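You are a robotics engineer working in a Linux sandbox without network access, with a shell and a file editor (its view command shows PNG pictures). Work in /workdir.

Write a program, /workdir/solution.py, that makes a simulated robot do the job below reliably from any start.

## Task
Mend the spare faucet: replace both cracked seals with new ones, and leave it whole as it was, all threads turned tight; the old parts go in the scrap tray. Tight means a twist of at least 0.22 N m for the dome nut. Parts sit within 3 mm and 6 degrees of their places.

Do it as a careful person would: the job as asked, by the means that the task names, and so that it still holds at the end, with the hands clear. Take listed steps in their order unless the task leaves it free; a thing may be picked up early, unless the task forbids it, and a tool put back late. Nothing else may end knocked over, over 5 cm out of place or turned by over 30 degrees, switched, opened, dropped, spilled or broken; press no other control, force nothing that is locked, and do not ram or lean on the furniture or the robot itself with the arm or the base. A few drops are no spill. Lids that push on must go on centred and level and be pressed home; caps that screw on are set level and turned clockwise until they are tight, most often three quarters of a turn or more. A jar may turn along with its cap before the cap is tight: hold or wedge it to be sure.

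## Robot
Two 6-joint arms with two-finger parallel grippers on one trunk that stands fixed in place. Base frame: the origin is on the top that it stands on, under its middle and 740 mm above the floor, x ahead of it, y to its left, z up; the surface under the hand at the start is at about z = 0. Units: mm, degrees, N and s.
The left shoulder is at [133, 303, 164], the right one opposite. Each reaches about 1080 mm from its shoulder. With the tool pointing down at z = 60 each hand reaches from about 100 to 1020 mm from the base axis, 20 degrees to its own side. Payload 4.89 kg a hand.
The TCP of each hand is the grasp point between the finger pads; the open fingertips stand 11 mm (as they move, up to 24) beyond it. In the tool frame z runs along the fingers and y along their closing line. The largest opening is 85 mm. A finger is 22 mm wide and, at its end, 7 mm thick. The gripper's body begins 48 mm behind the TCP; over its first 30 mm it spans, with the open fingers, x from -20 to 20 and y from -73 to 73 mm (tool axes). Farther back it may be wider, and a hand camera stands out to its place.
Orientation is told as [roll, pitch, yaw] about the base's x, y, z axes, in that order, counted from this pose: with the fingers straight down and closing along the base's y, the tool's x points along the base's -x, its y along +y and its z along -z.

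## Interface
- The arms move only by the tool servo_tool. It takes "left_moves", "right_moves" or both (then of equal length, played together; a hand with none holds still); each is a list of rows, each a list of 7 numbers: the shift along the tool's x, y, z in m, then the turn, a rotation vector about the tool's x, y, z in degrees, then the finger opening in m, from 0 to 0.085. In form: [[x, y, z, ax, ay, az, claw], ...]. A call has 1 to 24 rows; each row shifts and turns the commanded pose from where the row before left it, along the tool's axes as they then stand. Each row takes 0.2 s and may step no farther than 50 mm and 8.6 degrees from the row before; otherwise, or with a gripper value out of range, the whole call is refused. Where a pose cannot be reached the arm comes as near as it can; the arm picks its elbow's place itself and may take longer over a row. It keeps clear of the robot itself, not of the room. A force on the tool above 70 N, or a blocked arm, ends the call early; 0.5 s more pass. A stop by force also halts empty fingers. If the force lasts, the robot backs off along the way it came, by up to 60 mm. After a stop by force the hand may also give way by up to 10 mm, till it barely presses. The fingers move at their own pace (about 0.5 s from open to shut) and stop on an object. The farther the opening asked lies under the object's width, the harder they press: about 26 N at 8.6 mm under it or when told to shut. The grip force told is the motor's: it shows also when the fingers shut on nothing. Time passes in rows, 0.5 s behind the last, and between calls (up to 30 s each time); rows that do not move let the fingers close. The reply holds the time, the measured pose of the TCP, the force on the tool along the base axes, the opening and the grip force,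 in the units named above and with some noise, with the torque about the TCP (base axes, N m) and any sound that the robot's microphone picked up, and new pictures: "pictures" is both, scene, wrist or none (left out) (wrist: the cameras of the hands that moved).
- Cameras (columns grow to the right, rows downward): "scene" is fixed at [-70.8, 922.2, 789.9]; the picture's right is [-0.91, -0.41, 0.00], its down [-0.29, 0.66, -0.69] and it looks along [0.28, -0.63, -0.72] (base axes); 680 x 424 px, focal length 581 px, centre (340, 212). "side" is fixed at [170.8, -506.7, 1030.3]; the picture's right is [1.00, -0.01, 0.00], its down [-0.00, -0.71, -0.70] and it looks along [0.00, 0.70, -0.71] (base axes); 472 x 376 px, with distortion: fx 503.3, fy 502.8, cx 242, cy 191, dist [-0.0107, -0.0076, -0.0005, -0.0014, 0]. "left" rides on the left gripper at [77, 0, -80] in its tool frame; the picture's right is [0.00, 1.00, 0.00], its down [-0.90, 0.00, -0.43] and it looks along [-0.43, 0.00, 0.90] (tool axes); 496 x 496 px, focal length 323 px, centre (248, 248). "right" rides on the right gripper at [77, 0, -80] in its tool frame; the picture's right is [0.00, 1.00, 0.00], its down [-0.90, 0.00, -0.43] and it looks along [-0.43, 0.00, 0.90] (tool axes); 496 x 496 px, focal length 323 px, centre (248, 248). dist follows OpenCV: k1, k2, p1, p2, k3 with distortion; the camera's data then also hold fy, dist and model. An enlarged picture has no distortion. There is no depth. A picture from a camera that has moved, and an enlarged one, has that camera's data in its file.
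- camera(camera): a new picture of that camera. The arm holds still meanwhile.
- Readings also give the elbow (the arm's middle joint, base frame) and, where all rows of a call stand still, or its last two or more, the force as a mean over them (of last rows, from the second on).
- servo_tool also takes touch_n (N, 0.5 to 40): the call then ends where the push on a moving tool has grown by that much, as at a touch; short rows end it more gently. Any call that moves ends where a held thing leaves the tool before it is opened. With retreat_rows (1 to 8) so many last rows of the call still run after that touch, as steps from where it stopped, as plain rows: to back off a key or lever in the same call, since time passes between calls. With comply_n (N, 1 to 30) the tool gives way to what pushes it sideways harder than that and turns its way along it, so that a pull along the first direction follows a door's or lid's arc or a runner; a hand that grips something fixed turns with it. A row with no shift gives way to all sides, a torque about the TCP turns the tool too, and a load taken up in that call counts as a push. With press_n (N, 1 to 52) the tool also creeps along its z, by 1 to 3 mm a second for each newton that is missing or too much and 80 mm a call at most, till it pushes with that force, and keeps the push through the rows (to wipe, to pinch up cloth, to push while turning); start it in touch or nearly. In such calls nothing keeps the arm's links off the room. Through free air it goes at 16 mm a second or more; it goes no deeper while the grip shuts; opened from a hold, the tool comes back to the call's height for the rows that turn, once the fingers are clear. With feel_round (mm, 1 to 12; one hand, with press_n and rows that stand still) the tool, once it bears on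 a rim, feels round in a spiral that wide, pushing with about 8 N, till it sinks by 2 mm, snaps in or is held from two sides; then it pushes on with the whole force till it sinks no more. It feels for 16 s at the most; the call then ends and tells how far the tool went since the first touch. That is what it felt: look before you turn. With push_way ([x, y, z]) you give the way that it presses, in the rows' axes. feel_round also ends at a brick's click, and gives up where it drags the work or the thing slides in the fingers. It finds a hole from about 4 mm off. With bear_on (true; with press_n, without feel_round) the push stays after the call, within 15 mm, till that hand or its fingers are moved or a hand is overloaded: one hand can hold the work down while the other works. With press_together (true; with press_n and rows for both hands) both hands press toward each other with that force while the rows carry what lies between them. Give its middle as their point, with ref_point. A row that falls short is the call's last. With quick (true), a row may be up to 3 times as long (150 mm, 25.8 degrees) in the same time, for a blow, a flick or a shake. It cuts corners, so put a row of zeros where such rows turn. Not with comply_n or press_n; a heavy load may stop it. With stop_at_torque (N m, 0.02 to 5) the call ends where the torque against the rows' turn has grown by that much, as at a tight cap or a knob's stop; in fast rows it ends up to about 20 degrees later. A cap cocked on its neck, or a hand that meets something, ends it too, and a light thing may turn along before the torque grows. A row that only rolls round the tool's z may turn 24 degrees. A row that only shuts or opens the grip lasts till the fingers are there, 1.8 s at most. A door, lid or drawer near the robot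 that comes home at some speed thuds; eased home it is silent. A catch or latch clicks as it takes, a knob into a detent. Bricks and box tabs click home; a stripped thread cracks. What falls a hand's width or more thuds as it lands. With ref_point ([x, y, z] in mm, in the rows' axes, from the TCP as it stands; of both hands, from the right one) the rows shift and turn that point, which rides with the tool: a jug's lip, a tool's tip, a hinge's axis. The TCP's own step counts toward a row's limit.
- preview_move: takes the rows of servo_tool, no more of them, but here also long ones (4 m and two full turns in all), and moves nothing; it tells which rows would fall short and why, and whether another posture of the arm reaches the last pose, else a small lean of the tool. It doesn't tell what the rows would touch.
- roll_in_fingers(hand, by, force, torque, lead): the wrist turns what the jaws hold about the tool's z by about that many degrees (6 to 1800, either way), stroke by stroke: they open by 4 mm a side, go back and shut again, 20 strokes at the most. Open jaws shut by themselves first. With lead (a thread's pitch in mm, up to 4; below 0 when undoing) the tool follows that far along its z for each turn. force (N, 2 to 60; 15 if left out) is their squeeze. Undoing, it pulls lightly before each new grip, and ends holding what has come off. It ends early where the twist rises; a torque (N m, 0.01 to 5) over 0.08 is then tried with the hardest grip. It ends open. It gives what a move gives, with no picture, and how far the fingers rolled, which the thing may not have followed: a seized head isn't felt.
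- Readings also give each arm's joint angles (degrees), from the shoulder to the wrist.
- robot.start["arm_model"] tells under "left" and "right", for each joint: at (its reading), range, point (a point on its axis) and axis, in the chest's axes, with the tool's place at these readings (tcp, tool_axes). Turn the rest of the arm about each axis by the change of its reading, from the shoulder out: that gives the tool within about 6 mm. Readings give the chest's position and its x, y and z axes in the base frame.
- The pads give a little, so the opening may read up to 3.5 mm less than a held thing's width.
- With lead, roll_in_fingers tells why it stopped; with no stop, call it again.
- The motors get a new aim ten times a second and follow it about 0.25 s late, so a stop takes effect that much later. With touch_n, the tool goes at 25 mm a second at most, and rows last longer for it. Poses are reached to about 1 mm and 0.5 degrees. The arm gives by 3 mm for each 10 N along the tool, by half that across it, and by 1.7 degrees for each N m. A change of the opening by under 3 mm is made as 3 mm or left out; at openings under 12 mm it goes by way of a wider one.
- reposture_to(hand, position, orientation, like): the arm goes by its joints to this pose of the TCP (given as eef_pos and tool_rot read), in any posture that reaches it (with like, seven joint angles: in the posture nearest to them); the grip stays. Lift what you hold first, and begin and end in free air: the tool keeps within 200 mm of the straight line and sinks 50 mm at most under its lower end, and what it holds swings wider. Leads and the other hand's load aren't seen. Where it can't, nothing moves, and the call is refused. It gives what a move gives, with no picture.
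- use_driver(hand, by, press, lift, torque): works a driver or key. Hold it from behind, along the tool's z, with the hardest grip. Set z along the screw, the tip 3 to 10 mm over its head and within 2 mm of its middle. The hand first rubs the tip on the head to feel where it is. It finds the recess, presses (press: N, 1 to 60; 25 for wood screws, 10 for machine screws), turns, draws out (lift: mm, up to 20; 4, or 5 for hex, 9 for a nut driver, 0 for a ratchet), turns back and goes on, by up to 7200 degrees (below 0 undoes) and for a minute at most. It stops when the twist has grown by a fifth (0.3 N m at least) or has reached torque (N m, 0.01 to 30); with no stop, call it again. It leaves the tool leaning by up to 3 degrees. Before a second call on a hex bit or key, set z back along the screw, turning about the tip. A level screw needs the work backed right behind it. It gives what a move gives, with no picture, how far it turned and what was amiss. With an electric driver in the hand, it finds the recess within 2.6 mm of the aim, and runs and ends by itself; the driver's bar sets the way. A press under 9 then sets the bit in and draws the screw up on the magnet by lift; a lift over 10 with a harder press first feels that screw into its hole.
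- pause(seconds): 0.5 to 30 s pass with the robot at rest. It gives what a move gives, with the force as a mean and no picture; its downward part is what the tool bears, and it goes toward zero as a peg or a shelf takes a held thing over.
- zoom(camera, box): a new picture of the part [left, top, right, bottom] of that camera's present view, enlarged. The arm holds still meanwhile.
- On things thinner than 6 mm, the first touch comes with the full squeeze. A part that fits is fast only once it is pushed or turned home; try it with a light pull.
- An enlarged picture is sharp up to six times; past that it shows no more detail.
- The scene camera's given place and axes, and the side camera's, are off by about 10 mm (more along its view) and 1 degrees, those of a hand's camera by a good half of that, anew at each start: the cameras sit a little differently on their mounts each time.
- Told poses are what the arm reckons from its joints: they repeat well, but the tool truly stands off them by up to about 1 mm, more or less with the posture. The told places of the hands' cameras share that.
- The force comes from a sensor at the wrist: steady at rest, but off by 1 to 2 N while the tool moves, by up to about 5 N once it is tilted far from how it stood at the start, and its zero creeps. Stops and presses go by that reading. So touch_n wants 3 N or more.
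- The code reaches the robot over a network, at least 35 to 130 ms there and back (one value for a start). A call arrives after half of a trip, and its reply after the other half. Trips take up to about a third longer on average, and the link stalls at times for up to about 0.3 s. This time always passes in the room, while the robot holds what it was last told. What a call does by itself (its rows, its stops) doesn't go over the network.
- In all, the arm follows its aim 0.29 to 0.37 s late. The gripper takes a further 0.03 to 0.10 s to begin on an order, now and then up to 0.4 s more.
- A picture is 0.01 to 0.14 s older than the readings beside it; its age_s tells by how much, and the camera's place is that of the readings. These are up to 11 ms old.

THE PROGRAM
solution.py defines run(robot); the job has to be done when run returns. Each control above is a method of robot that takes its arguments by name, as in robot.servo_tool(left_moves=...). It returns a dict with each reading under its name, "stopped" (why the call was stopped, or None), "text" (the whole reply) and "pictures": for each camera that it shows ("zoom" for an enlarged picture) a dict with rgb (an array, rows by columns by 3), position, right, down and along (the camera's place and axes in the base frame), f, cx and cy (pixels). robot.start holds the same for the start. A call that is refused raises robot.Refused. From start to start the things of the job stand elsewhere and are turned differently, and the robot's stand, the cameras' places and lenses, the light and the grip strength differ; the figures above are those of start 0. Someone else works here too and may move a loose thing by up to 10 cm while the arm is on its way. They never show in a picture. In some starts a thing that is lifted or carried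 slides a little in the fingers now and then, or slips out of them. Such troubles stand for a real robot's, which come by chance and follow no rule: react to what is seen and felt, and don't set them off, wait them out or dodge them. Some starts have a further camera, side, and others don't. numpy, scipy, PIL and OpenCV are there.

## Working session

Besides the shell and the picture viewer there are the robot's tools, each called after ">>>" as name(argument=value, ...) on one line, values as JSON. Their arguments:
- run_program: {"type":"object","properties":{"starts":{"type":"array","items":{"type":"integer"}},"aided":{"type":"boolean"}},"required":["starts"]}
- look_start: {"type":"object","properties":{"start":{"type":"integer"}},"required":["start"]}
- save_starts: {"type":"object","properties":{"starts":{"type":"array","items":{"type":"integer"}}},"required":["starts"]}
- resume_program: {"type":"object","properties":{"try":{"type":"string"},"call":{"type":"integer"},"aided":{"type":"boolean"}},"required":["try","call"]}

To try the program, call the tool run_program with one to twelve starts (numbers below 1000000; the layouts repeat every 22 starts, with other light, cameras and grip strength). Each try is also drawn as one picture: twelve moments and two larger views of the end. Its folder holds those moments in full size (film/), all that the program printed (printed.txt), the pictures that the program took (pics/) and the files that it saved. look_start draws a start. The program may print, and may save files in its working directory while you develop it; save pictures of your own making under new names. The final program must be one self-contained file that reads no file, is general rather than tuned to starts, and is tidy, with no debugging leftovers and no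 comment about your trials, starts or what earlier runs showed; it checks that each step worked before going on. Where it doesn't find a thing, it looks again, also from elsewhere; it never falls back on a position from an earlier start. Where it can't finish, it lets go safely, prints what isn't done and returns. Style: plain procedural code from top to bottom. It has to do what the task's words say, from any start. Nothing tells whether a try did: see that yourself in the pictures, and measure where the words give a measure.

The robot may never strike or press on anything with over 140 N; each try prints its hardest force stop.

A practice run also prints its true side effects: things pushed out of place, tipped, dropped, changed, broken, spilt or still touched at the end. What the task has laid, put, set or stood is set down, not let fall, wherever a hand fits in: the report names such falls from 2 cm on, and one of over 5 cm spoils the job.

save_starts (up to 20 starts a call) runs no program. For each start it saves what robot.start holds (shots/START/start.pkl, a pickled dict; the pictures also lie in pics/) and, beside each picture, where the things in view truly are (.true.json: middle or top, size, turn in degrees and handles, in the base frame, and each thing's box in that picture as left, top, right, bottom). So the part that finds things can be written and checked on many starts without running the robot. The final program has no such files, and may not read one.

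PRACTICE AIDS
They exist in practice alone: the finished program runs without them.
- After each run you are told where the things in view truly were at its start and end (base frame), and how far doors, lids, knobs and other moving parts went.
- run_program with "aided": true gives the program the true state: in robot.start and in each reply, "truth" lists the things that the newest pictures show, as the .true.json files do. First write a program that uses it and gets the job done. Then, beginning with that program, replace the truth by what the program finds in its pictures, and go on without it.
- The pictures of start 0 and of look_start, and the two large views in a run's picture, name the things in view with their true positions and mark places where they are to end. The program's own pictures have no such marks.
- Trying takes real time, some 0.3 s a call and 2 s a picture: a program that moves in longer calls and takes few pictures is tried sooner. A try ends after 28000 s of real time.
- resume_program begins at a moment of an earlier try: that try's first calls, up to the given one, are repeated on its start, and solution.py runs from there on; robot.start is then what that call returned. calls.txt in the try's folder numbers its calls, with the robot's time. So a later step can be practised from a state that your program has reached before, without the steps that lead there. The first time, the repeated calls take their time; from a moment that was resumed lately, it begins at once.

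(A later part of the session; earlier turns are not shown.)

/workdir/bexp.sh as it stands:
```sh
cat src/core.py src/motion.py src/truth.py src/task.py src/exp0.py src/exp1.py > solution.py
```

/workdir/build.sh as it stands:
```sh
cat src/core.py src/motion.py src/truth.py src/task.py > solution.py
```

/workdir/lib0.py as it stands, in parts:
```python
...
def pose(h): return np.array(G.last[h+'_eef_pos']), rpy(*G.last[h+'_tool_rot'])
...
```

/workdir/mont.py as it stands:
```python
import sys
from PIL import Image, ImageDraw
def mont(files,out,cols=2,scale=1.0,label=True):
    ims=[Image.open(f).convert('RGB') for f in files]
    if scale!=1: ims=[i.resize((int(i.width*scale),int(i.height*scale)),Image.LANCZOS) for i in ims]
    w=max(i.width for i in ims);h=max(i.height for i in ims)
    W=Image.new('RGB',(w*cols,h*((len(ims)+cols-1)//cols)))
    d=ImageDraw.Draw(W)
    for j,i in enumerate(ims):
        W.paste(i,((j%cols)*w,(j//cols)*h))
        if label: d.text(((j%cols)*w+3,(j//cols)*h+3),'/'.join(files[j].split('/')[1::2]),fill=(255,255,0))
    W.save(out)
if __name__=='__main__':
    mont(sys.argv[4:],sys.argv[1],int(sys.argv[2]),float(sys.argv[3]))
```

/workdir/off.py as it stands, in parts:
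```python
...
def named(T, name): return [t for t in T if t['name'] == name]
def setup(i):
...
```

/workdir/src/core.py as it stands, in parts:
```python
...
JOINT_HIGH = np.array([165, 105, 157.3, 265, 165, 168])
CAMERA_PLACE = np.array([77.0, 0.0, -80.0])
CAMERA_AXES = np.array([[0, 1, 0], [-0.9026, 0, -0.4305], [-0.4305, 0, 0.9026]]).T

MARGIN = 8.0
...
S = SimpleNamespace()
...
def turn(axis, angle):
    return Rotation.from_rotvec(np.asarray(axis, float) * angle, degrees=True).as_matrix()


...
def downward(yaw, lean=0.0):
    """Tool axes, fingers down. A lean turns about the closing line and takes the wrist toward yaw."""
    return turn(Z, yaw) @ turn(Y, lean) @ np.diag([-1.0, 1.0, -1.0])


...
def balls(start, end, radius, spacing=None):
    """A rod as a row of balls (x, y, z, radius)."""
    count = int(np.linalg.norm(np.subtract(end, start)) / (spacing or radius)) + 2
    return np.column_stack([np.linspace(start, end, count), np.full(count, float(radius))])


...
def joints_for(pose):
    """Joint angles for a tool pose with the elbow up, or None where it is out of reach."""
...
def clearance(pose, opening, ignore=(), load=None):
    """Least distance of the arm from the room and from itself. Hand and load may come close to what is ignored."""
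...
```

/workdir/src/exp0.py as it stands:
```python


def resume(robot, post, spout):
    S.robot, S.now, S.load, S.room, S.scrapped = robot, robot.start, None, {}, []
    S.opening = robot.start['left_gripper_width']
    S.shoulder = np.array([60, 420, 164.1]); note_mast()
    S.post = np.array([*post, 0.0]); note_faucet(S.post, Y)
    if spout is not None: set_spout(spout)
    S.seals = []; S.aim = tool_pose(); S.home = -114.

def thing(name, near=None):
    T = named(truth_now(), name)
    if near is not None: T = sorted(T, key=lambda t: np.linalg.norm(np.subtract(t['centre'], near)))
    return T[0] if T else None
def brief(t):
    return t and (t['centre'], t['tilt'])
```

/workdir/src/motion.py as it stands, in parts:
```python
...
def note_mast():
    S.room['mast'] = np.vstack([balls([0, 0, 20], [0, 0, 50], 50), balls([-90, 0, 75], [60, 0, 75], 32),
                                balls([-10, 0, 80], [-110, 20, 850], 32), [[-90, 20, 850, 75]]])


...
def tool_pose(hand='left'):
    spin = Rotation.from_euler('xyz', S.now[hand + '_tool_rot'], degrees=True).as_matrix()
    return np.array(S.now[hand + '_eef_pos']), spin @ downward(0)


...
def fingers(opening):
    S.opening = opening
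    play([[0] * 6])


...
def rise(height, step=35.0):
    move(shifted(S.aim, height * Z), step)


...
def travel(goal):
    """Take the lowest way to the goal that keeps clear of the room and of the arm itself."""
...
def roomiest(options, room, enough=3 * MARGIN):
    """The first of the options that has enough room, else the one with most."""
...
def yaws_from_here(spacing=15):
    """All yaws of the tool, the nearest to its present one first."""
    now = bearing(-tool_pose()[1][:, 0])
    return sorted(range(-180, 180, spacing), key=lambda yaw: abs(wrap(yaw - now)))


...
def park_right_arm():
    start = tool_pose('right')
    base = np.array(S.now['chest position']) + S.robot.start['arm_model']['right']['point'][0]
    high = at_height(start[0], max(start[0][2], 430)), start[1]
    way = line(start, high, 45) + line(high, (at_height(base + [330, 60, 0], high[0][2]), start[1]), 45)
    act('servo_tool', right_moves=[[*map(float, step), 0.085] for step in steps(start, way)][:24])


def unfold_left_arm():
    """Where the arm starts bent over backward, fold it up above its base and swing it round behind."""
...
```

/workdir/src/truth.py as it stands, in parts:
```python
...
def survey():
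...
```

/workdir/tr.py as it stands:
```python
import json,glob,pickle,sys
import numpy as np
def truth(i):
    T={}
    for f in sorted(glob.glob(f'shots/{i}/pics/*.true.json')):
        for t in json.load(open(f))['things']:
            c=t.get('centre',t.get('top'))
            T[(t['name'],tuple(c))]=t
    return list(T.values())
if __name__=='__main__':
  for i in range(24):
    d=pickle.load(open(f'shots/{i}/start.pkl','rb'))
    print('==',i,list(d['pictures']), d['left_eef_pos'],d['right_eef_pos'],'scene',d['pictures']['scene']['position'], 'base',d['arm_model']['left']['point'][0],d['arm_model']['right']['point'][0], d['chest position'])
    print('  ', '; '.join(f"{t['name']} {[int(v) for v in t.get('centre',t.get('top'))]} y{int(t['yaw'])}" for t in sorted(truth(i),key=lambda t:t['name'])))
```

>>> run_program(starts=[4,13,19,51,12,21], aided=true)

```text
start 4: the program ran to its end; ended at 661 s after 409 calls; force stops 0; side effects: none; picture: runs/048_start4/film.png
truly, at the start (base frame, mm): seal middle [106.0, 59.0, 5.0], turned -153.0 degrees; swivel spout middle [226.0, 455.0, 89.0], turned -114.0 degrees; seal middle [147.0, 155.0, 5.0], turned -96.0 degrees; dome nut middle [255.0, 520.0, 115.0], turned -90.0 degrees; cracked seal middle [255.0, 520.0, 97.0], turned -90.0 degrees; fix scrap top [219.0, 295.0, 4.0], turned 76.0 degrees; leaflet middle [463.0, 327.0, 133.0], turned -72.0 degrees; spares block middle [250.0, 45.0, 10.0], turned -90.0 degrees; scrap tray middle [219.0, 295.0, 11.0], turned 76.0 degrees; vent cap middle [315.0, -175.0, 8.0], turned -90.0 degrees; seedling pot middle [240.0, -215.0, 24.0], turned -90.0 degrees; seedling pot middle [313.0, -255.0, 24.0], turned -90.0 degrees
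truly, at the end (base frame, mm): seal middle [256.0, 520.0, 97.0], turned 164.0 degrees; swivel spout middle [226.0, 455.0, 89.0], turned -114.0 degrees; seal middle [255.0, 519.0, 49.0], turned -117.0 degrees; dome nut middle [255.0, 520.0, 115.0], turned 123.0 degrees; cracked seal middle [234.0, 317.0, 9.0], turned -118.0 degrees; cracked seal middle [228.0, 269.0, 9.0], turned -28.0 degrees; fix scrap top [223.0, 294.0, 4.0], turned 77.0 degrees; scrap tray middle [223.0, 294.0, 11.0], turned 77.0 degrees; leaflet middle [463.0, 327.0, 133.0], turned -72.0 degrees; seedling pot middle [313.0, -335.0, 24.0], turned -90.0 degrees; seedling pot middle [313.0, -255.0, 24.0], turned -90.0 degrees; pot deck middle [435.0, -325.0, 13.0], turned -90.0 degrees; spares block middle [250.0, 45.0, 10.0], turned -90.0 degrees; seedling pot middle [240.0, -375.0, 24.0], turned -90.0 degrees; seedling pot middle [240.0, -295.0, 24.0], turned -90.0 degrees; leaflet middle [630.0, -500.0, 133.0], turned -90.0 degrees

start 13: the program ran to its end; ended at 156 s after 108 calls; force stops 0; side effects: none; picture: runs/048_start13/film.png
truly, at the start (base frame, mm): seal middle [170.0, 367.0, 5.0], turned 100.0 degrees; swivel spout middle [226.0, 555.0, 89.0], turned -114.0 degrees; seal middle [235.0, 278.0, 5.0], turned 71.0 degrees; dome nut middle [255.0, 620.0, 115.0], turned -90.0 degrees; cracked seal middle [255.0, 620.0, 97.0], turned -90.0 degrees; fix scrap top [302.0, 415.0, 4.0], turned 36.0 degrees; vent cap middle [315.0, -75.0, 8.0], turned -90.0 degrees; leaflet middle [516.0, 275.0, 133.0], turned -91.0 degrees; spares block middle [250.0, 145.0, 10.0], turned -90.0 degrees; seedling pot middle [313.0, -155.0, 24.0], turned -90.0 degrees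; seedling pot middle [240.0, -115.0, 24.0], turned -90.0 degrees; seedling pot middle [240.0, -195.0, 24.0], turned -90.0 degrees; seedling pot middle [313.0, -235.0, 24.0], turned -90.0 degrees; pot deck middle [435.0, -225.0, 13.0], turned -90.0 degrees
truly, at the end (base frame, mm): seal middle [170.0, 367.0, 5.0], turned 100.0 degrees; swivel spout middle [262.0, 549.0, 87.0], turned -85.0 degrees; seal middle [235.0, 278.0, 5.0], turned 71.0 degrees; dome nut middle [391.0, 686.0, 18.0], turned 13.0 degrees; cracked seal middle [255.0, 619.0, 97.0], turned -60.0 degrees; fix scrap top [302.0, 415.0, 4.0], turned 36.0 degrees; scrap tray middle [302.0, 415.0, 11.0], turned 36.0 degrees; leaflet middle [516.0, 275.0, 133.0], turned -91.0 degrees; leaflet middle [630.0, -400.0, 133.0], turned -90.0 degrees; seedling pot middle [313.0, -235.0, 24.0], turned -90.0 degrees; propagator trough middle [270.0, -440.0, 30.0], turned -90.0 degrees; seedling pot middle [240.0, -275.0, 24.0], turned -90.0 degrees
FAILED park_nut the nut slipped out of the fingers 156.2 [418.4 662.3  73.9]

start 19: the program ran to its end; ended at 270 s after 163 calls; force stops 0; side effects: fix seal1 is still touched; picture: runs/048_start19/film.png
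truly, at the start (base frame, mm): seal middle [207.0, 427.0, 5.0], turned 160.0 degrees; swivel spout middle [226.0, 555.0, 89.0], turned -114.0 degrees; seal middle [259.0, 300.0, 5.0], turned 120.0 degrees; dome nut middle [255.0, 620.0, 115.0], turned -90.0 degrees; cracked seal middle [255.0, 620.0, 97.0], turned -90.0 degrees; fix scrap top [141.0, 181.0, 4.0], turned 89.0 degrees; vent cap middle [315.0, -75.0, 8.0], turned -90.0 degrees; spares block middle [250.0, 145.0, 10.0], turned -90.0 degrees; leaflet middle [491.0, 410.0, 133.0], turned -86.0 degrees; seedling pot middle [313.0, -155.0, 24.0], turned -90.0 degrees; seedling pot middle [240.0, -115.0, 24.0], turned -90.0 degrees; pot deck middle [435.0, -225.0, 13.0], turned -90.0 degrees
truly, at the end (base frame, mm): seal middle [207.0, 427.0, 5.0], turned 160.0 degrees; swivel spout middle [535.0, 772.0, 28.0], turned 90.0 degrees; seal middle [259.0, 300.0, 55.0], turned 120.0 degrees; dome nut middle [419.0, 782.0, 14.0], turned 27.0 degrees; cracked seal middle [152.0, 206.0, 9.0], turned -80.0 degrees; fix scrap top [144.0, 181.0, 4.0], turned 88.0 degrees; spares block middle [250.0, 145.0, 10.0], turned -90.0 degrees; scrap tray middle [144.0, 181.0, 11.0], turned 88.0 degrees; leaflet middle [491.0, 410.0, 133.0], turned -86.0 degrees; vent cap middle [315.0, -75.0, 8.0], turned -90.0 degrees; seedling pot middle [240.0, -115.0, 24.0], turned -90.0 degrees; leaflet middle [630.0, -400.0, 133.0], turned -90.0 degrees; seedling pot middle [313.0, -235.0, 24.0], turned -90.0 degrees; propagator trough middle [270.0, -440.0, 30.0], turned -90.0 degrees; seedling pot middle [240.0, -275.0, 24.0], turned -90.0 degrees; pot deck middle [435.0, -225.0, 13.0], turned -90.0 degrees
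FAILED fetch_new_seal there is no room for the hand 270.2 [259.4 295.4  76.5]

start 51: the program ran to its end; ended at 578 s after 376 calls; force stops 0; side effects: none; picture: runs/048_start51/film.png
truly, at the start (base frame, mm): seal middle [336.0, 232.0, 5.0], turned -139.0 degrees; swivel spout middle [226.0, 555.0, 89.0], turned -114.0 degrees; seal middle [325.0, 151.0, 5.0], turned 162.0 degrees; dome nut middle [255.0, 620.0, 115.0], turned -90.0 degrees; cracked seal middle [255.0, 620.0, 97.0], turned -90.0 degrees; fix scrap top [255.0, 396.0, 4.0], turned 82.0 degrees; leaflet middle [524.0, 312.0, 133.0], turned -103.0 degrees; vent cap middle [315.0, -75.0, 8.0], turned -90.0 degrees; seedling pot middle [313.0, -155.0, 24.0], turned -90.0 degrees; pot deck middle [435.0, -225.0, 13.0], turned -90.0 degrees; spares block middle [250.0, 145.0, 10.0], turned -90.0 degrees
truly, at the end (base frame, mm): seal middle [256.0, 620.0, 97.0], turned -141.0 degrees; swivel spout middle [226.0, 555.0, 89.0], turned -114.0 degrees; seal middle [255.0, 620.0, 49.0], turned 148.0 degrees; dome nut middle [255.0, 620.0, 115.0], turned -11.0 degrees; cracked seal middle [262.0, 370.0, 9.0], turned -89.0 degrees; cracked seal middle [269.0, 422.0, 9.0], turned -147.0 degrees; fix scrap top [258.0, 396.0, 4.0], turned 82.0 degrees; scrap tray middle [258.0, 396.0, 11.0], turned 82.0 degrees; leaflet middle [524.0, 312.0, 133.0], turned -103.0 degrees; leaflet middle [630.0, -400.0, 133.0], turned -90.0 degrees; seedling pot middle [313.0, -235.0, 24.0], turned -90.0 degrees; propagator trough middle [270.0, -440.0, 30.0], turned -90.0 degrees; seedling pot middle [240.0, -275.0, 24.0], turned -90.0 degrees; spares block middle [250.0, 145.0, 10.0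], turned -90.0 degrees; pot deck middle [435.0, -225.0, 13.0], turned -90.0 degrees

start 12: the program ran to its end; ended at 749 s after 452 calls; force stops 0; side effects: none; picture: runs/048_start12/film.png
truly, at the start (base frame, mm): seal middle [175.0, 320.0, 5.0], turned 129.0 degrees; swivel spout middle [226.0, 455.0, 89.0], turned -114.0 degrees; seal middle [31.0, 171.0, 5.0], turned -10.0 degrees; dome nut middle [255.0, 520.0, 115.0], turned -90.0 degrees; cracked seal middle [255.0, 520.0, 97.0], turned -90.0 degrees; fix scrap top [312.0, 261.0, 4.0], turned -94.0 degrees; scrap tray middle [312.0, 261.0, 11.0], turned -94.0 degrees; spares block middle [250.0, 45.0, 10.0], turned -90.0 degrees; leaflet middle [598.0, 294.0, 133.0], turned -84.0 degrees; vent cap middle [315.0, -175.0, 8.0], turned -90.0 degrees
truly, at the end (base frame, mm): seal middle [256.0, 520.0, 97.0], turned 63.0 degrees; swivel spout middle [227.0, 454.0, 89.0], turned -113.0 degrees; seal middle [255.0, 519.0, 49.0], turned -31.0 degrees; dome nut middle [255.0, 520.0, 115.0], turned 42.0 degrees; cracked seal middle [325.0, 286.0, 9.0], turned -75.0 degrees; cracked seal middle [325.0, 236.0, 9.0], turned -14.0 degrees; fix scrap top [316.0, 262.0, 4.0], turned -93.0 degrees; scrap tray middle [316.0, 262.0, 11.0], turned -93.0 degrees; leaflet middle [598.0, 294.0, 133.0], turned -84.0 degrees; seedling pot middle [313.0, -335.0, 24.0], turned -90.0 degrees; seedling pot middle [313.0, -255.0, 24.0], turned -90.0 degrees; pot deck middle [435.0, -325.0, 13.0], turned -90.0 degrees; spares block middle [250.0, 45.0, 10.0], turned -90.0 degrees; seedling pot middle [240.0, -375.0, 24.0], turned -90.0 degrees; seedling pot middle [240.0, -295.0, 24.0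], turned -90.0 degrees; leaflet middle [629.0, -500.0, 133.0], turned -90.0 degrees

start 21: the program ran to its end; ended at 684 s after 411 calls; force stops 0; side effects: none; picture: runs/048_start21/film.png
truly, at the start (base frame, mm): seal middle [97.0, 91.0, 5.0], turned 124.0 degrees; swivel spout middle [226.0, 455.0, 89.0], turned -114.0 degrees; seal middle [214.0, -73.0, 5.0], turned 0.0 degrees; dome nut middle [255.0, 520.0, 115.0], turned -90.0 degrees; fix scrap top [226.0, 246.0, 4.0], turned -151.0 degrees; leaflet middle [455.0, 307.0, 133.0], turned -93.0 degrees; spares block middle [250.0, 45.0, 10.0], turned -90.0 degrees; scrap tray middle [226.0, 246.0, 11.0], turned -151.0 degrees; vent cap middle [315.0, -175.0, 8.0], turned -90.0 degrees
truly, at the end (base frame, mm): seal middle [256.0, 520.0, 97.0], turned 71.0 degrees; swivel spout middle [227.0, 454.0, 89.0], turned -114.0 degrees; seal middle [255.0, 519.0, 49.0], turned -15.0 degrees; dome nut middle [255.0, 520.0, 115.0], turned -156.0 degrees; cracked seal middle [205.0, 225.0, 9.0], turned -76.0 degrees; cracked seal middle [254.0, 250.0, 9.0], turned -14.0 degrees; fix scrap top [222.0, 243.0, 4.0], turned -151.0 degrees; leaflet middle [455.0, 307.0, 133.0], turned -93.0 degrees; scrap tray middle [222.0, 243.0, 11.0], turned -151.0 degrees; seedling pot middle [313.0, -335.0, 24.0], turned -90.0 degrees; seedling pot middle [313.0, -255.0, 24.0], turned -90.0 degrees; pot deck middle [435.0, -325.0, 13.0], turned -90.0 degrees; spares block middle [250.0, 45.0, 10.0], turned -90.0 degrees; seedling pot middle [240.0, -375.0, 24.0], turned -90.0 degrees; seedling pot middle [240.0, -295.0, 24.0], turned -90.0 degrees; leaflet middle [629.0, -500.0, 133.0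], turned -90.0 degrees
```

```bash
cd /workdir && tail -14 runs/048_start13/trace.txt | cut -c1-250; grep -c 'left the tool\|held thing' runs/04[78]*/trace.txt; grep -h 'reposture' runs/048_start51/trace.txt; ls runs/048_start13 runs/048_start13/film
```

```text
142.4 p[254.3, 619.4, 128.4] r[-0.3, -0.2, -33.3] F[-0.1, -0.3, -0.2] T[0.04, -0.03, 0.0] w53.5/0.0 q-74.6 e[-0.6, -0.3, 0.5]   | head pan, tilt: [50.4, 61.5]
143.4 p[254.3, 619.4, 128.4] r[-0.3, -0.2, -33.3] F[-0.4, -0.4, -0.5] T[0.05, -0.07, 0.0] w53.5/0.0 q-74.6 e[-0.6, -0.3, 0.5]   | head pan, tilt: [50.4, 61.5]
145.1 p[254.6, 619.9, 128.8] r[0.0, 0.2, -33.3] F[3.0, 2.1, 2.1] T[-0.03, 0.08, -0.03] w40.0/31.9 q-74.3 e[-0.3, 0.2, 0.9]   | head pan, tilt: [50.4, 61.5]
146.1 p[254.6, 619.9, 128.8] r[-0.1, 0.2, -33.3] F[2.6, 1.9, 2.5] T[-0.02, 0.01, -0.03] w40.0/31.6 q-74.3 e[-0.3, 0.2, 0.9]   | head pan, tilt: [50.4, 61.5]
146.9 p[254.6, 619.9, 128.8] r[-0.1, 0.1, -33.3] F[0.0, -0.7, 3.3] T[-0.02, 0.0, -0.02] w40.0/32.1 q-74.3 e[-0.6, -0.3, 0.9]   | head pan, tilt: [50.4, 61.5]
147.9 p[254.6, 619.9, 128.8] r[-0.1, 0.1, -33.3] F[0.0, -1.0, 3.4] T[0.02, 0.01, -0.01] w40.0/32.0 q-74.3 e[-0.6, -0.3, 0.9]   | head pan, tilt: [50.4, 61.5]
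# post [254.89, 619.71, 0.0]
150.9 p[255.2, 620.0, 129.1] r[0.2, 0.1, -177.4] F[2.7, -1.6, 0.0] T[-0.06, -0.15, 0.0] w40.0/32.1 q-74.5 e[0.0, -0.2, 0.3]   | head pan, tilt: [50.4, 61.5]
152.3 p[255.0, 620.0, 132.9] r[0.2, 0.1, -177.4] F[3.0, -1.6, -1.9] T[0.0, -0.16, -0.02] w40.0/31.5 q-74.5 e[-0.2, -0.2, 0.1] {'touch_n': 5}  | head pan, tilt: [50.4, 61.5]
154.2 p[254.8, 619.7, 177.8] r[0.2, 0.0, -177.4] F[0.3, 0.2, -0.9] T[-0.03, 0.03, -0.01] w40.0/31.4 q-74.4 e[-0.4, -0.5, 0.0]   | head pan, tilt: [50.4, 61.5]
# == park_nut 154.20
# nut spot [419.1, 663.71, 0.0] -180
156.2 p[418.4, 662.3, 73.9] r[0.3, -0.4, 179.7] F[-0.8, -0.3, 0.7] T[0.02, -0.14, 0.0] w0.0/23.9 q-52.0 e[-0.7, -1.4, 0.4]  stopped in row 8 (left hand): the held thing left the tool; the comman | head pan, tilt: [50.4, 61.5] | heard: thud
# FAILED the nut slipped out of the fingers
runs/047_start13/trace.txt:0
runs/047_start2/trace.txt:0
runs/047_start4/trace.txt:0
runs/047_start5/trace.txt:0
runs/048_start12/trace.txt:0
runs/048_start13/trace.txt:1
runs/048_start19/trace.txt:0
runs/048_start21/trace.txt:1
runs/048_start4/trace.txt:0
runs/048_start51/trace.txt:0
# reposture [140.3, -60.9, 0.0, 86.2, 25.1, 90.0, 140.6] None
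# reposture [140.9, -39.6, 0.0, 79.7, 39.9, 90.0, 141.2] None
# reposture [105.5, -39.8, 0.0, 79.8, 39.8, 90.0, 105.7] None
# reposture [70.2, -39.8, 0.0, 79.8, 39.8, 90.0, 70.5] None
# reposture [35.4, -39.7, 0.0, 79.9, 39.9, 90.0, 35.6] None
# reposture [-0.2, -39.7, 0.0, 79.7, 39.8, 90.0, 0.0] None
# reposture [0.0, -24.7, 0.0, 84.7, 59.8, 90.0, 0.2] None
runs/048_start13:
calls.txt
film
film.png
pics
printed.txt
solution.py
trace.txt

runs/048_start13/film:
00_0s.png
01_13s.png
02_34s.png
03_46s.png
04_57s.png
05_68s.png
06_84s.png
07_97s.png
08_108s.png
09_123s.png
10_145s.png
11_156s.png
```

View /workdir/runs/048_start13/film.png

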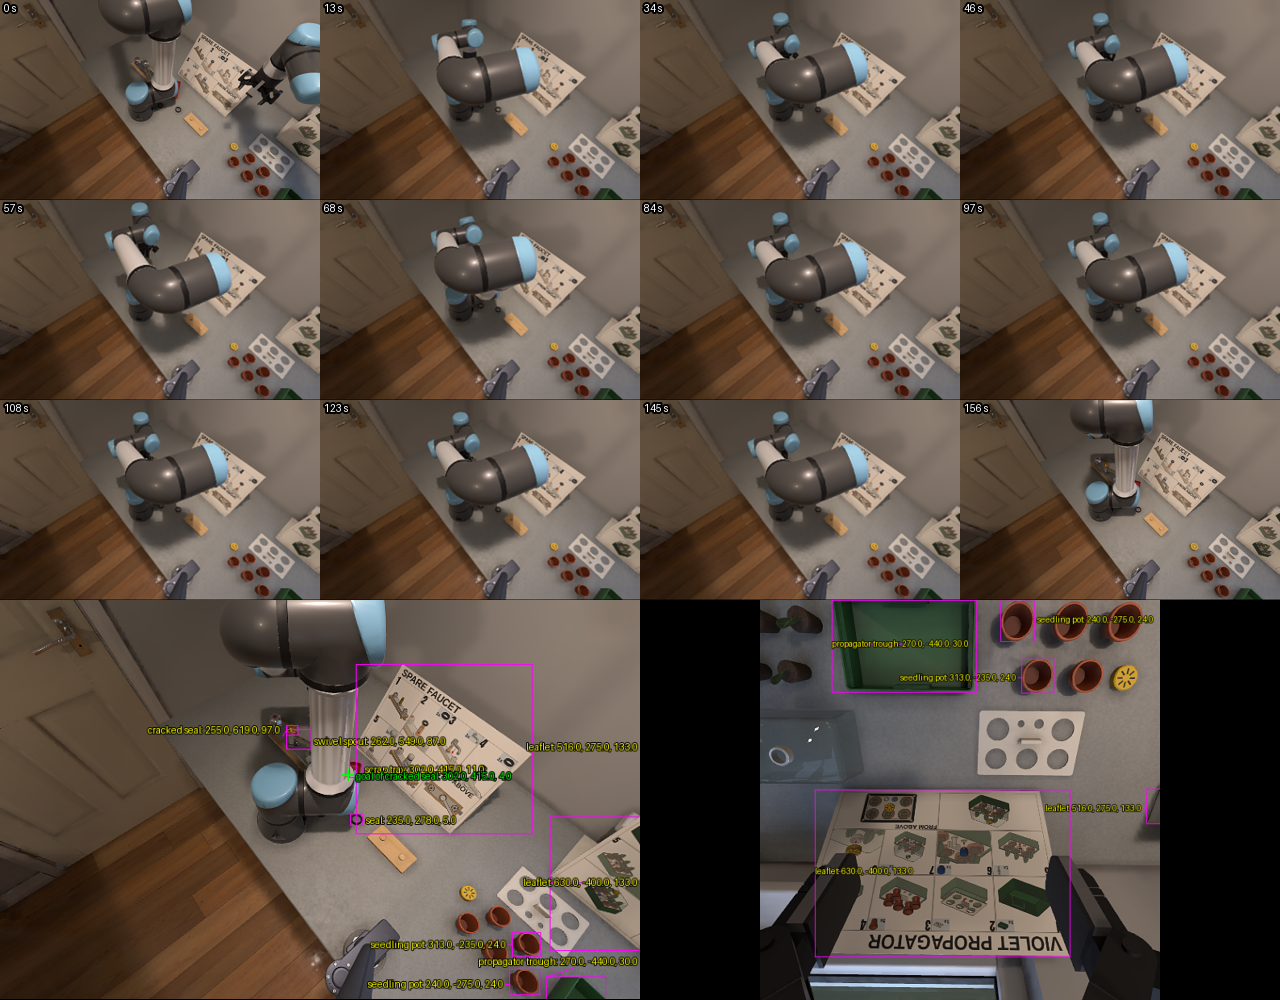

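```bash
cd /workdir && tail -4 runs/048_start13/calls.txt | cut -c1-200; grep -B3 -A3 'held thing' runs/048_start21/trace.txt | cut -c1-220; cat src/exp1.py
```

```text
105 150.9 s servo_tool
106 152.3 s servo_tool
107 154.2 s servo_tool
108 156.2 s servo_tool
239.0 p[254.7, 520.9, 115.1] r[0.2, 0.0, -89.8] F[0.3, -0.4, 0.5] T[0.06, 0.05, 0.01] w46.0/0.0 q-65.3 e[-0.6, 0.2, 0.5] {'touch_n': 8} 
240.8 p[254.6, 521.2, 116.2] r[0.0, 0.1, -89.7] F[0.2, -0.8, 3.5] T[0.09, 0.1, 0.01] w35.1/41.0 q-65.1 e[-0.7, 0.5, 1.6]  
242.0 p[254.2, 520.5, 127.7] r[0.1, 0.1, -89.7] F[0.2, -0.5, 0.0] T[0.07, 0.03, -0.01] w35.1/41.4 q-65.2 e[-1.1, -0.2, 0.2]  
243.8 p[255.0, 521.3, 136.9] r[0.0, -0.2, -89.8] F[-2.3, -4.1, 6.0] T[-0.02, 0.08, -0.05] w24.3/40.9 q-65.1 e[-0.3, 0.6, -10.6]  stopped in row 5 (left hand): the held thing left the tool; the comman
245.6 p[254.4, 519.9, 144.9] r[0.1, -0.1, -89.7] F[0.8, -2.5, 2.6] T[0.17, 0.12, -0.01] w17.3/11.7 q-65.2 e[-0.9, -0.8, -2.6]  
247.2 p[256.0, 520.9, 173.1] r[0.1, -0.1, -90.4] F[0.1, -0.4, 0.1] T[0.06, 0.02, 0.0] w16.7/40.5 q-64.8 e[0.7, 0.2, 2.6]  
# == scrap_ring 247.20

def run(robot):
    resume(robot, (255.0, 520.0), -43)
    fingers(38); back_off(50); fingers(60)
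    low, high = nut_sweep(); come_round(axis_grip(NUT_FOOT + 0.5, high))
    tighten_nut()
    for goal, grip, lim in ((-114, 18, 20), (-100, 0, 20), (-114, 0, 20)):
        way = swivel_way(goal)
        fingers(38); travel(drawn_back(way[0], 50)); move(way[0]); fingers(grip)
        k = 0
        while k < len(way) - 1:
            hit = follow(line(S.aim, way[k]) + way[k + 1:], touch_n=lim)
            k = int(np.argmin([np.linalg.norm(p[0] - S.aim[0]) for p in way])) + 1
            t = thing('swivel spout'); n = thing('dome nut')
            print(lim, hit, round(held_yaw(), 1), force(), S.now['left_gripper_width'], t and (t['yaw'], t['tilt']), n and (n['yaw'], n['centre'][2]), S.now['text'].split('heard')[1:])
            if not hit: break
            lim = min(40, lim + 5)
        set_spout(held_yaw()); fingers(38); back_off(50)
```

```bash
cd /workdir && cat > src/exp1.py <<'E'

def view_pose(target, yaw, dist, tilt=0.0):
    axes = downward(yaw, 25.5 + tilt)
    return target - dist * (axes @ CAMERA_AXES[:, 2]) - axes @ CAMERA_PLACE, axes
def run(robot):
    resume(robot, (255.0, 620.0), -85)
    fingers(85)
    rise(100)
    for target, yaw, dist in (((391, 686, 0), -150, 250), ((391, 686, 0), -60, 200), ((450, 850, 0), -60, 500), ((200, 850, 0), 0, 500)):
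        travel(view_pose(np.array(target, float), yaw, dist))
        print(thing('dome nut'))
E
sh bexp.sh
```

```text
(no output)
```

>>> resume_program(try="runs/048_start13", call=108, aided=true)

```text
start 13: the program ran to its end; ended at 176 s after 11 calls; force stops 0; side effects: none; picture: runs/049_start13/film.png
truly, at the start (base frame, mm): seal middle [170.0, 367.0, 5.0], turned 100.0 degrees; swivel spout middle [226.0, 555.0, 89.0], turned -114.0 degrees; seal middle [235.0, 278.0, 5.0], turned 71.0 degrees; dome nut middle [255.0, 620.0, 115.0], turned -90.0 degrees; cracked seal middle [255.0, 620.0, 97.0], turned -90.0 degrees; fix scrap top [302.0, 415.0, 4.0], turned 36.0 degrees; vent cap middle [315.0, -75.0, 8.0], turned -90.0 degrees; leaflet middle [516.0, 275.0, 133.0], turned -91.0 degrees; spares block middle [250.0, 145.0, 10.0], turned -90.0 degrees; seedling pot middle [313.0, -155.0, 24.0], turned -90.0 degrees; seedling pot middle [240.0, -115.0, 24.0], turned -90.0 degrees; seedling pot middle [240.0, -195.0, 24.0], turned -90.0 degrees; seedling pot middle [313.0, -235.0, 24.0], turned -90.0 degrees; pot deck middle [435.0, -225.0, 13.0], turned -90.0 degrees
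truly, at the end (base frame, mm): seal middle [170.0, 367.0, 5.0], turned 100.0 degrees; swivel spout middle [262.0, 549.0, 87.0], turned -85.0 degrees; seal middle [235.0, 278.0, 5.0], turned 71.0 degrees; dome nut middle [392.0, 699.0, 14.0], turned 88.0 degrees; cracked seal middle [255.0, 619.0, 97.0], turned -60.0 degrees; fix scrap top [302.0, 415.0, 4.0], turned 36.0 degrees; leaflet middle [630.0, -400.0, 133.0], turned -90.0 degrees; seedling pot middle [313.0, -235.0, 24.0], turned -90.0 degrees; propagator trough middle [270.0, -440.0, 30.0], turned -90.0 degrees; seedling pot middle [240.0, -275.0, 24.0], turned -90.0 degrees
{'name': 'dome nut', 'centre': [392.0, 699.0, 14.0], 'size': [40.0, 40.0, 27.0], 'yaw': 88.0, 'tilt': 180, 'foot_top_z': [0.0, 27.0]}
{'name': 'dome nut', 'centre': [392.0, 699.0, 14.0], 'size': [40.0, 40.0, 27.0], 'yaw': 88.0, 'tilt': 180, 'foot_top_z': [0.0, 27.0]}
{'name': 'dome nut', 'centre': [392.0, 699.0, 14.0], 'size': [40.0, 40.0, 27.0], 'yaw': 88.0, 'tilt': 180, 'foot_top_z': [0.0, 27.0]}
{'name': 'dome nut', 'centre': [392.0, 699.0, 14.0], 'size': [40.0, 40.0, 27.0], 'yaw': 88.0, 'tilt': 180, 'foot_top_z': [0.0, 27.0]}
```

```bash
cd /workdir && ls runs/049_start13/pics; python mont.py pics/m1.png 2 1.0 $(ls runs/049_start13/pics/*left*.png | tail -4)
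```

```text
137_left.json
137_left.png
141_left.json
141_left.png
143_left.json
143_left.png
146_left.json
146_left.png
```

View /workdir/pics/m1.png

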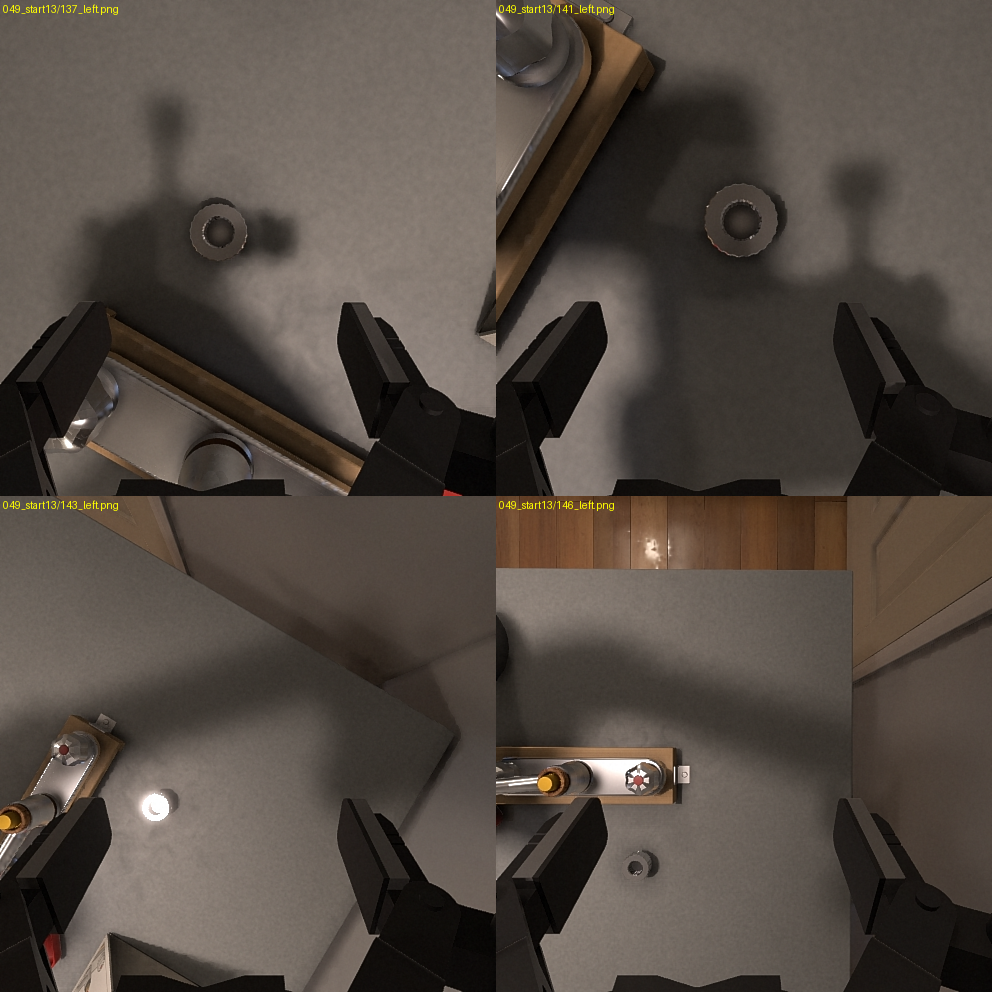

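```bash
cd /workdir && cat > t3.py <<'E'
exec(open('off.py').read())
import glob
rows=[]
for f in glob.glob('shots/*/start.pkl'):
    st=pickle.load(open(f,'rb')); S.now=st; p=st['pictures']['left']; pose=tool_pose()
    A=np.column_stack([p['right'],p['down'],p['along']])
    rows.append((tuple(np.round(pose[1].T@(np.array(p['position'])-pose[0]))), tuple(np.round(pose[1].T@A[:,2],2)), p['rgb'].shape, tuple(sorted(p)), round(p['f']/10), p['cx'],p['cy']))
from collections import Counter
for k,v in Counter(rows).items(): print(v,[np.array(x).tolist() for x in k])
P=np.array([pickle.load(open(f,'rb'))['left_eef_pos']+pickle.load(open(f,'rb'))['left_joint angles'][:1] for f in glob.glob('shots/*/start.pkl')]); print(P.min(0),P.max(0),np.sort(P[:,3]))
for i in range(22):
    T=truth(i); lf=min(named(T,'leaflet'),key=lambda t:-t['centre'][1]); print(lf['centre'][:2],lf['yaw'],end='; ')
print(lf)
E
python t3.py
```

```text
45 [[77.0, -0.0, -80.0], [-0.43, 0.0, 0.9], [496, 496, 3], ['age_s', 'along', 'cx', 'cy', 'down', 'f', 'position', 'rgb', 'right'], 32, 248.0, 248.0]
3 [[78.0, -0.0, -80.0], [-0.43, 0.0, 0.9], [496, 496, 3], ['age_s', 'along', 'cx', 'cy', 'down', 'f', 'position', 'rgb', 'right'], 32, 248.0, 248.0]
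1 [[78.0, 0.0, -79.0], [-0.43, 0.0, 0.9], [496, 496, 3], ['age_s', 'along', 'cx', 'cy', 'down', 'f', 'position', 'rgb', 'right'], 32, 248.0, 248.0]
4 [[76.0, 0.0, -80.0], [-0.43, 0.0, 0.9], [496, 496, 3], ['age_s', 'along', 'cx', 'cy', 'down', 'f', 'position', 'rgb', 'right'], 32, 248.0, 248.0]
5 [[77.0, -1.0, -80.0], [-0.43, 0.0, 0.9], [496, 496, 3], ['age_s', 'along', 'cx', 'cy', 'down', 'f', 'position', 'rgb', 'right'], 32, 248.0, 248.0]
2 [[77.0, 1.0, -80.0], [-0.43, 0.0, 0.9], [496, 496, 3], ['age_s', 'along', 'cx', 'cy', 'down', 'f', 'position', 'rgb', 'right'], 32, 248.0, 248.0]
1 [[76.0, -0.0, -76.0], [-0.43, -0.0, 0.9], [496, 496, 3], ['age_s', 'along', 'cx', 'cy', 'down', 'f', 'position', 'rgb', 'right'], 32, 248.0, 248.0]
3 [[77.0, -0.0, -79.0], [-0.43, 0.0, 0.9], [496, 496, 3], ['age_s', 'along', 'cx', 'cy', 'down', 'f', 'position', 'rgb', 'right'], 32, 248.0, 248.0]
[149.4 392.6 304.1 -72.7] [536.2 930.5 414.  140.9] [-72.7 -72.7 -72.6 -72.3 -71.3 -71.2 -71.2 -71.2 -71.2 -71.2 -71.2 -71.2 -71.2 -71.2 -71.2 -71.2 -71.1 -71.1 -71.1 -71.1 -71.1 -71.1 -37.8 -37.5 -37.4 -36.2 -36.2 -35.9 -35.7 -35.6 -35.6 -35.5 -35.1
 -35.  -35.  -34.9 -34.8 -34.7 -34.6 -34.4 -34.2 -34.2 -34.1 -33.3 -33.1 -32.8 -32.7 -32.4 -32.4 -32.2 -31.9 -31.8 -31.2 -30.8 -30.6 -30.4 -30.4 -28.5 -27.1 -26.8 -24.2 114.8 140.6 140.9]
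[577.0, 265.0] -99.0; [503.0, 315.0] -89.0; [571.0, 267.0] -83.0; [423.0, 327.0] -94.0; [463.0, 327.0] -72.0; [504.0, 267.0] -93.0; [517.0, 400.0] -91.0; [524.0, 312.0] -103.0; [514.0, 345.0] -111.0; [491.0, 316.0] -90.0; [573.0, 263.0] -79.0; [571.0, 325.0] -96.0; [598.0, 294.0] -84.0; [516.0, 275.0] -91.0; [552.0, 302.0] -84.0; [587.0, 252.0] -99.0; [550.0, 307.0] -77.0; [564.0, 327.0] -94.0; [572.0, 332.0] -102.0; [491.0, 410.0] -86.0; [572.0, 330.0] -84.0; [455.0, 307.0] -93.0; {'name': 'leaflet', 'centre': [455.0, 307.0, 133.0], 'size': [420.0, 193.0, 265.0], 'yaw': -93.0, 'tilt': 0, 'foot_top_z': [0.0, 265.0], 'box': [240, 97, 348, 226]}
```

```bash
cd /workdir && cat > src/sight.py <<'E'


# ---------------------------------------------------------------- looking

def camera_frame(view, error=None):
    """Place and axes of the hand camera at a view, set right by the error of its mount."""
    error = S.mount_error if error is None else error
    return view.place + view.axes @ error[:3], view.axes @ turn(error[3:], 1)


def project(view, points, error=None):
    """Pixels and depths of points in a view."""
    place, axes = camera_frame(view, error)
    local = (points - place) @ axes
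    depth = np.maximum(local[..., 2:], 1.0)
    return local[..., :2] / depth * view.focal + view.centre, depth


def unproject(view, pixel, height):
    place, axes = camera_frame(view)
    ray = axes @ [*(np.subtract(pixel, view.centre) / view.focal), 1]
    return place + ray * (height - place[2]) / ray[2]


def take_view():
    """A picture of the hand camera, with the edges in it and the part of it that the arm leaves free."""
    reply = S.robot.camera(camera='left')
    picture = reply['pictures']['left']
    KEPT.append(dict(picture=picture, pose=tool_pose(), opening=S.now['left_gripper_width'], truth=reply.get('truth')))  # DEV
    return view_of(picture, tool_pose(), S.now['left_gripper_width'])


def view_of(picture, pose, opening):
    view = SimpleNamespace(place=np.array(picture['position']), focal=picture['f'],
                           axes=np.column_stack([picture['right'], picture['down'], picture['along']]),
                           centre=np.array([picture['cx'], picture['cy']]), rgb=picture['rgb'].astype(np.float32))
    return view


def view_pose(target, distance, yaw, tilt):
    axes = downward(yaw, CAMERA_LEAN + tilt)
    return target - axes @ (CAMERA_PLACE + distance * turn(Y, -CAMERA_LEAN)[:, 2]), axes


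def look_at(target, distance, yaws=None, tilts=(0, 15, -15, 30, -30), swing_limit=180):
    """Take the camera to a place with room from which it sees the target, and take a view."""
    def room(pose):
        free = clearance(pose, S.opening, load=S.load and S.load.shape)
        return free if free < 0 or -joints_for(pose)[0] < swing_limit else 0
    travel(roomiest([view_pose(target, distance, yaw, tilt) for tilt in tilts for yaw in yaws or yaws_from_here(30)],
                    room))
    return take_view()
E
python - <<'E'
p='/workdir/src/core.py'; s=open(p).read()
s=s.replace("""CAMERA_PLACE = np.array([77.0, 0.0, -80.0])
CAMERA_AXES = np.array([[0, 1, 0], [-0.9026, 0, -0.4305], [-0.4305, 0, 0.9026]]).T
""","""CAMERA_PLACE, CAMERA_LEAN = np.array([77.0, 0.0, -80.0]), 25.5
""")
open(p,'w').write(s)
E
cat > t3.py <<'E'
exec(open('off.py').read()); exec(open('src/sight.py').read())
setup(0); S.room={}; note_mast(); S.room['leaflet'] = balls([540,-600,110],[540,900,110],180); S.room['low']=balls([250,-200,0],[250,900,0],130)
del S.room['low']
for target,d in (((260,600,50),450),((300,330,0),480),((230,20,0),450),((110,230,0),430),((520,330,100),480)):
    print(target)
    for tilt in (-30,-15,0,15,30,45):
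        out=[]
        for yaw in range(-180,180,30):
            p=view_pose(np.array(target,float),d,yaw,tilt); j=joints_for(p)
            out.append('    .    ' if j is None else '%4d/%-4d'%(clearance(p,85),-j[0]))
        print(tilt,''.join(out))
E
python t3.py
```

```text
(260, 600, 50)
-30   98/45   104/55      .        .      85/92    95/106   99/124     .        .       0/47    72/36    96/38  
-15   94/69    93/70      .      91/72    90/73    89/74    89/74    90/73    91/72    92/70    93/69    94/69  
0  107/116     .        .       0/52    62/41   123/42   125/48   110/57    96/67    86/78    84/90    91/103 
15   44/156     .        .     157/10   130/12   111/22   114/35   116/50    98/65    85/81    89/100  112/122 
30     .        .      67/-37  120/-21   73/-4    44/11    42/28    54/46    70/64    85/83    93/104  115/130 
45     .     -35/-129   0/-69   94/-36   -3/-14  -27/6    -32/25   -25/44    -2/63    84/84    95/107  125/134 
(300, 330, 0)
-30     .        .      75/34    46/51    -2/76      .        .     116/-21  176/-29  118/-25   71/-17   60/-6  
-15     .     125/12   122/14   135/15   136/15   142/14   152/11   153/9    156/7    137/6    126/6    122/7   
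0     .     173/-11  155/-21  142/-19  139/-13  135/-4   142/6    140/18   104/31    44/44     2/60      .    
15     .     118/-57  137/-51  121/-40   85/-26   81/-11   74/4     75/22    86/41    99/65    25/105     .    
30   39/-110  23/-87   48/-68   89/-50   35/-33    8/-14    6/3      6/23    36/45    86/73    14/112     .    
45   -8/-134   8/-101  28/-77   44/-56  -51/-36  -57/-16  -51/3    -53/24   -49/48    47/76    24/114     .    
(230, 20, 0)
-30   73/-35   71/-28  101/-24  152/-27  143/-41   80/-59   -9/-69   43/-70   87/-66  147/-59     .      83/-43 
-15  151/-47  145/-47  145/-47  162/-47  159/-48  134/-49  105/-50  127/-50  152/-50  155/-50     .     143/-48 
0   67/-66   61/-67   99/-64  165/-58  158/-51  156/-44  169/-36  162/-30  155/-28  163/-31  156/-43  109/-57 
15  -66/-86  -37/-83  105/-75   91/-64  109/-53   96/-41   92/-28   89/-16  109/-4   127/4    143/-22   67/-75 
30  -56/-103  16/-94   29/-82     .        .      13/-39    8/-23   13/-7    47/13   -32/52      .      45/-101
45  -30/-114 -34/-100    .        .        .        .     -76/-21  -75/-1   -36/22   -92/72      .      70/-123
(110, 230, 0)
-30  134/-14   87/6       .        .        .        .      87/-79   53/-78   -3/-69   83/-58  142/-45     .    
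-15  125/-31  102/-30   84/-29   77/-30   76/-31   83/-32   78/-33   82/-34   93/-34  113/-34  134/-33     .    
0  108/-75   72/-75   58/-68  111/-57  150/-45  137/-31  100/-15   56/4       .        .        .        .    
15  106/-112  20/-99  -46/-83   63/-67  142/-49  161/-30  129/-9    62/16    10/58      .        .      60/-121
30  100/-130 -50/-110 -46/-91   44/-71  125/-51   61/-30   39/-7    61/20    13/59   -23/116     .        .    
45  150/-139   3/-116 -11/-95   53/-74   33/-52  -53/-30  -73/-5   -55/22    24/59   -45/107  -28/156     .    
(520, 330, 100)
-30     .     156/12   150/20   150/27   155/30   113/25   156/9    166/-7   151/-15  147/-15  147/-10  154/-4  
-15     .     170/6    171/7    171/7    170/7    173/6    179/5    174/4    170/3    173/3    172/3    171/4   
0     .     175/-4   173/-10  173/-11  174/-8   174/-2   173/4    172/11   175/17   171/22   166/24   137/19  
15  140/15   168/-22  155/-30  153/-26  152/-18     .        .        .     156/27   143/38   124/49    21/52  
30     .     155/-46  121/-45  109/-36     .        .        .        .     109/32   106/49    95/68      .    
45     .      39/-65   69/-56   40/-42     .        .        .        .        .      43/55    72/79   -46/138 
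```

```bash
cd /workdir && sed -i 's#cat src/core.py src/motion.py src/truth.py#cat src/core.py src/motion.py src/sight.py src/truth.py#' build.sh bexp.sh && cat >> src/truth.py <<'E'
KEPT = []
def keep(name='views.pkl'):
    pickle.dump(KEPT, open(name, 'wb'))
E
cat > src/exp1.py <<'E'

def run(robot):
    S.robot, S.now, S.load, S.room, S.scrapped, S.opening, S.home = robot, robot.start, None, {}, [], 85.0, None
    S.shoulder = np.add(robot.start['chest position'], robot.start['arm_model']['left']['point'][0])
    S.aim = tool_pose(); S.mount_error = np.zeros(6)
    note_mast(); park_right_arm(); unfold_left_arm()
    S.room['leaflet'] = balls([540, -600, 110], [540, 900, 110], 180)
    rise(max(0, 380 - S.aim[0][2]))
    for target, tilts, yaws in (((260, 600, 50), (15, 30), (-90, -60)), ((260, 600, 50), (30, 15), (-30, 0)), ((480, 350, 80), (0, 15), None), ((480, 350, 80), (-30, -15), None), ((280, 300, 0), (0, 15), None),
                          ((250, 0, 0), (0, 15), None), ((100, 220, 0), (0, 15), None)):
        look_at(np.array(target, float), 470, yaws, tilts, 22)
    survey()
    for yaw, tilt, d in ((-60, 0, 260), (0, 15, 300), (-90, 15, 240), (-120, -20, 300), (60, 15, 260), (-180, -15, 240), (120, -15, 300)):
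        try:
            look_at(S.post + 70 * Z, d, [yaw, yaw + 20, yaw - 20], (tilt, tilt + 15, tilt - 15))
        except Trouble as e:
            print(yaw, e)
    keep()
E
sh bexp.sh
```

```text
(no output)
```

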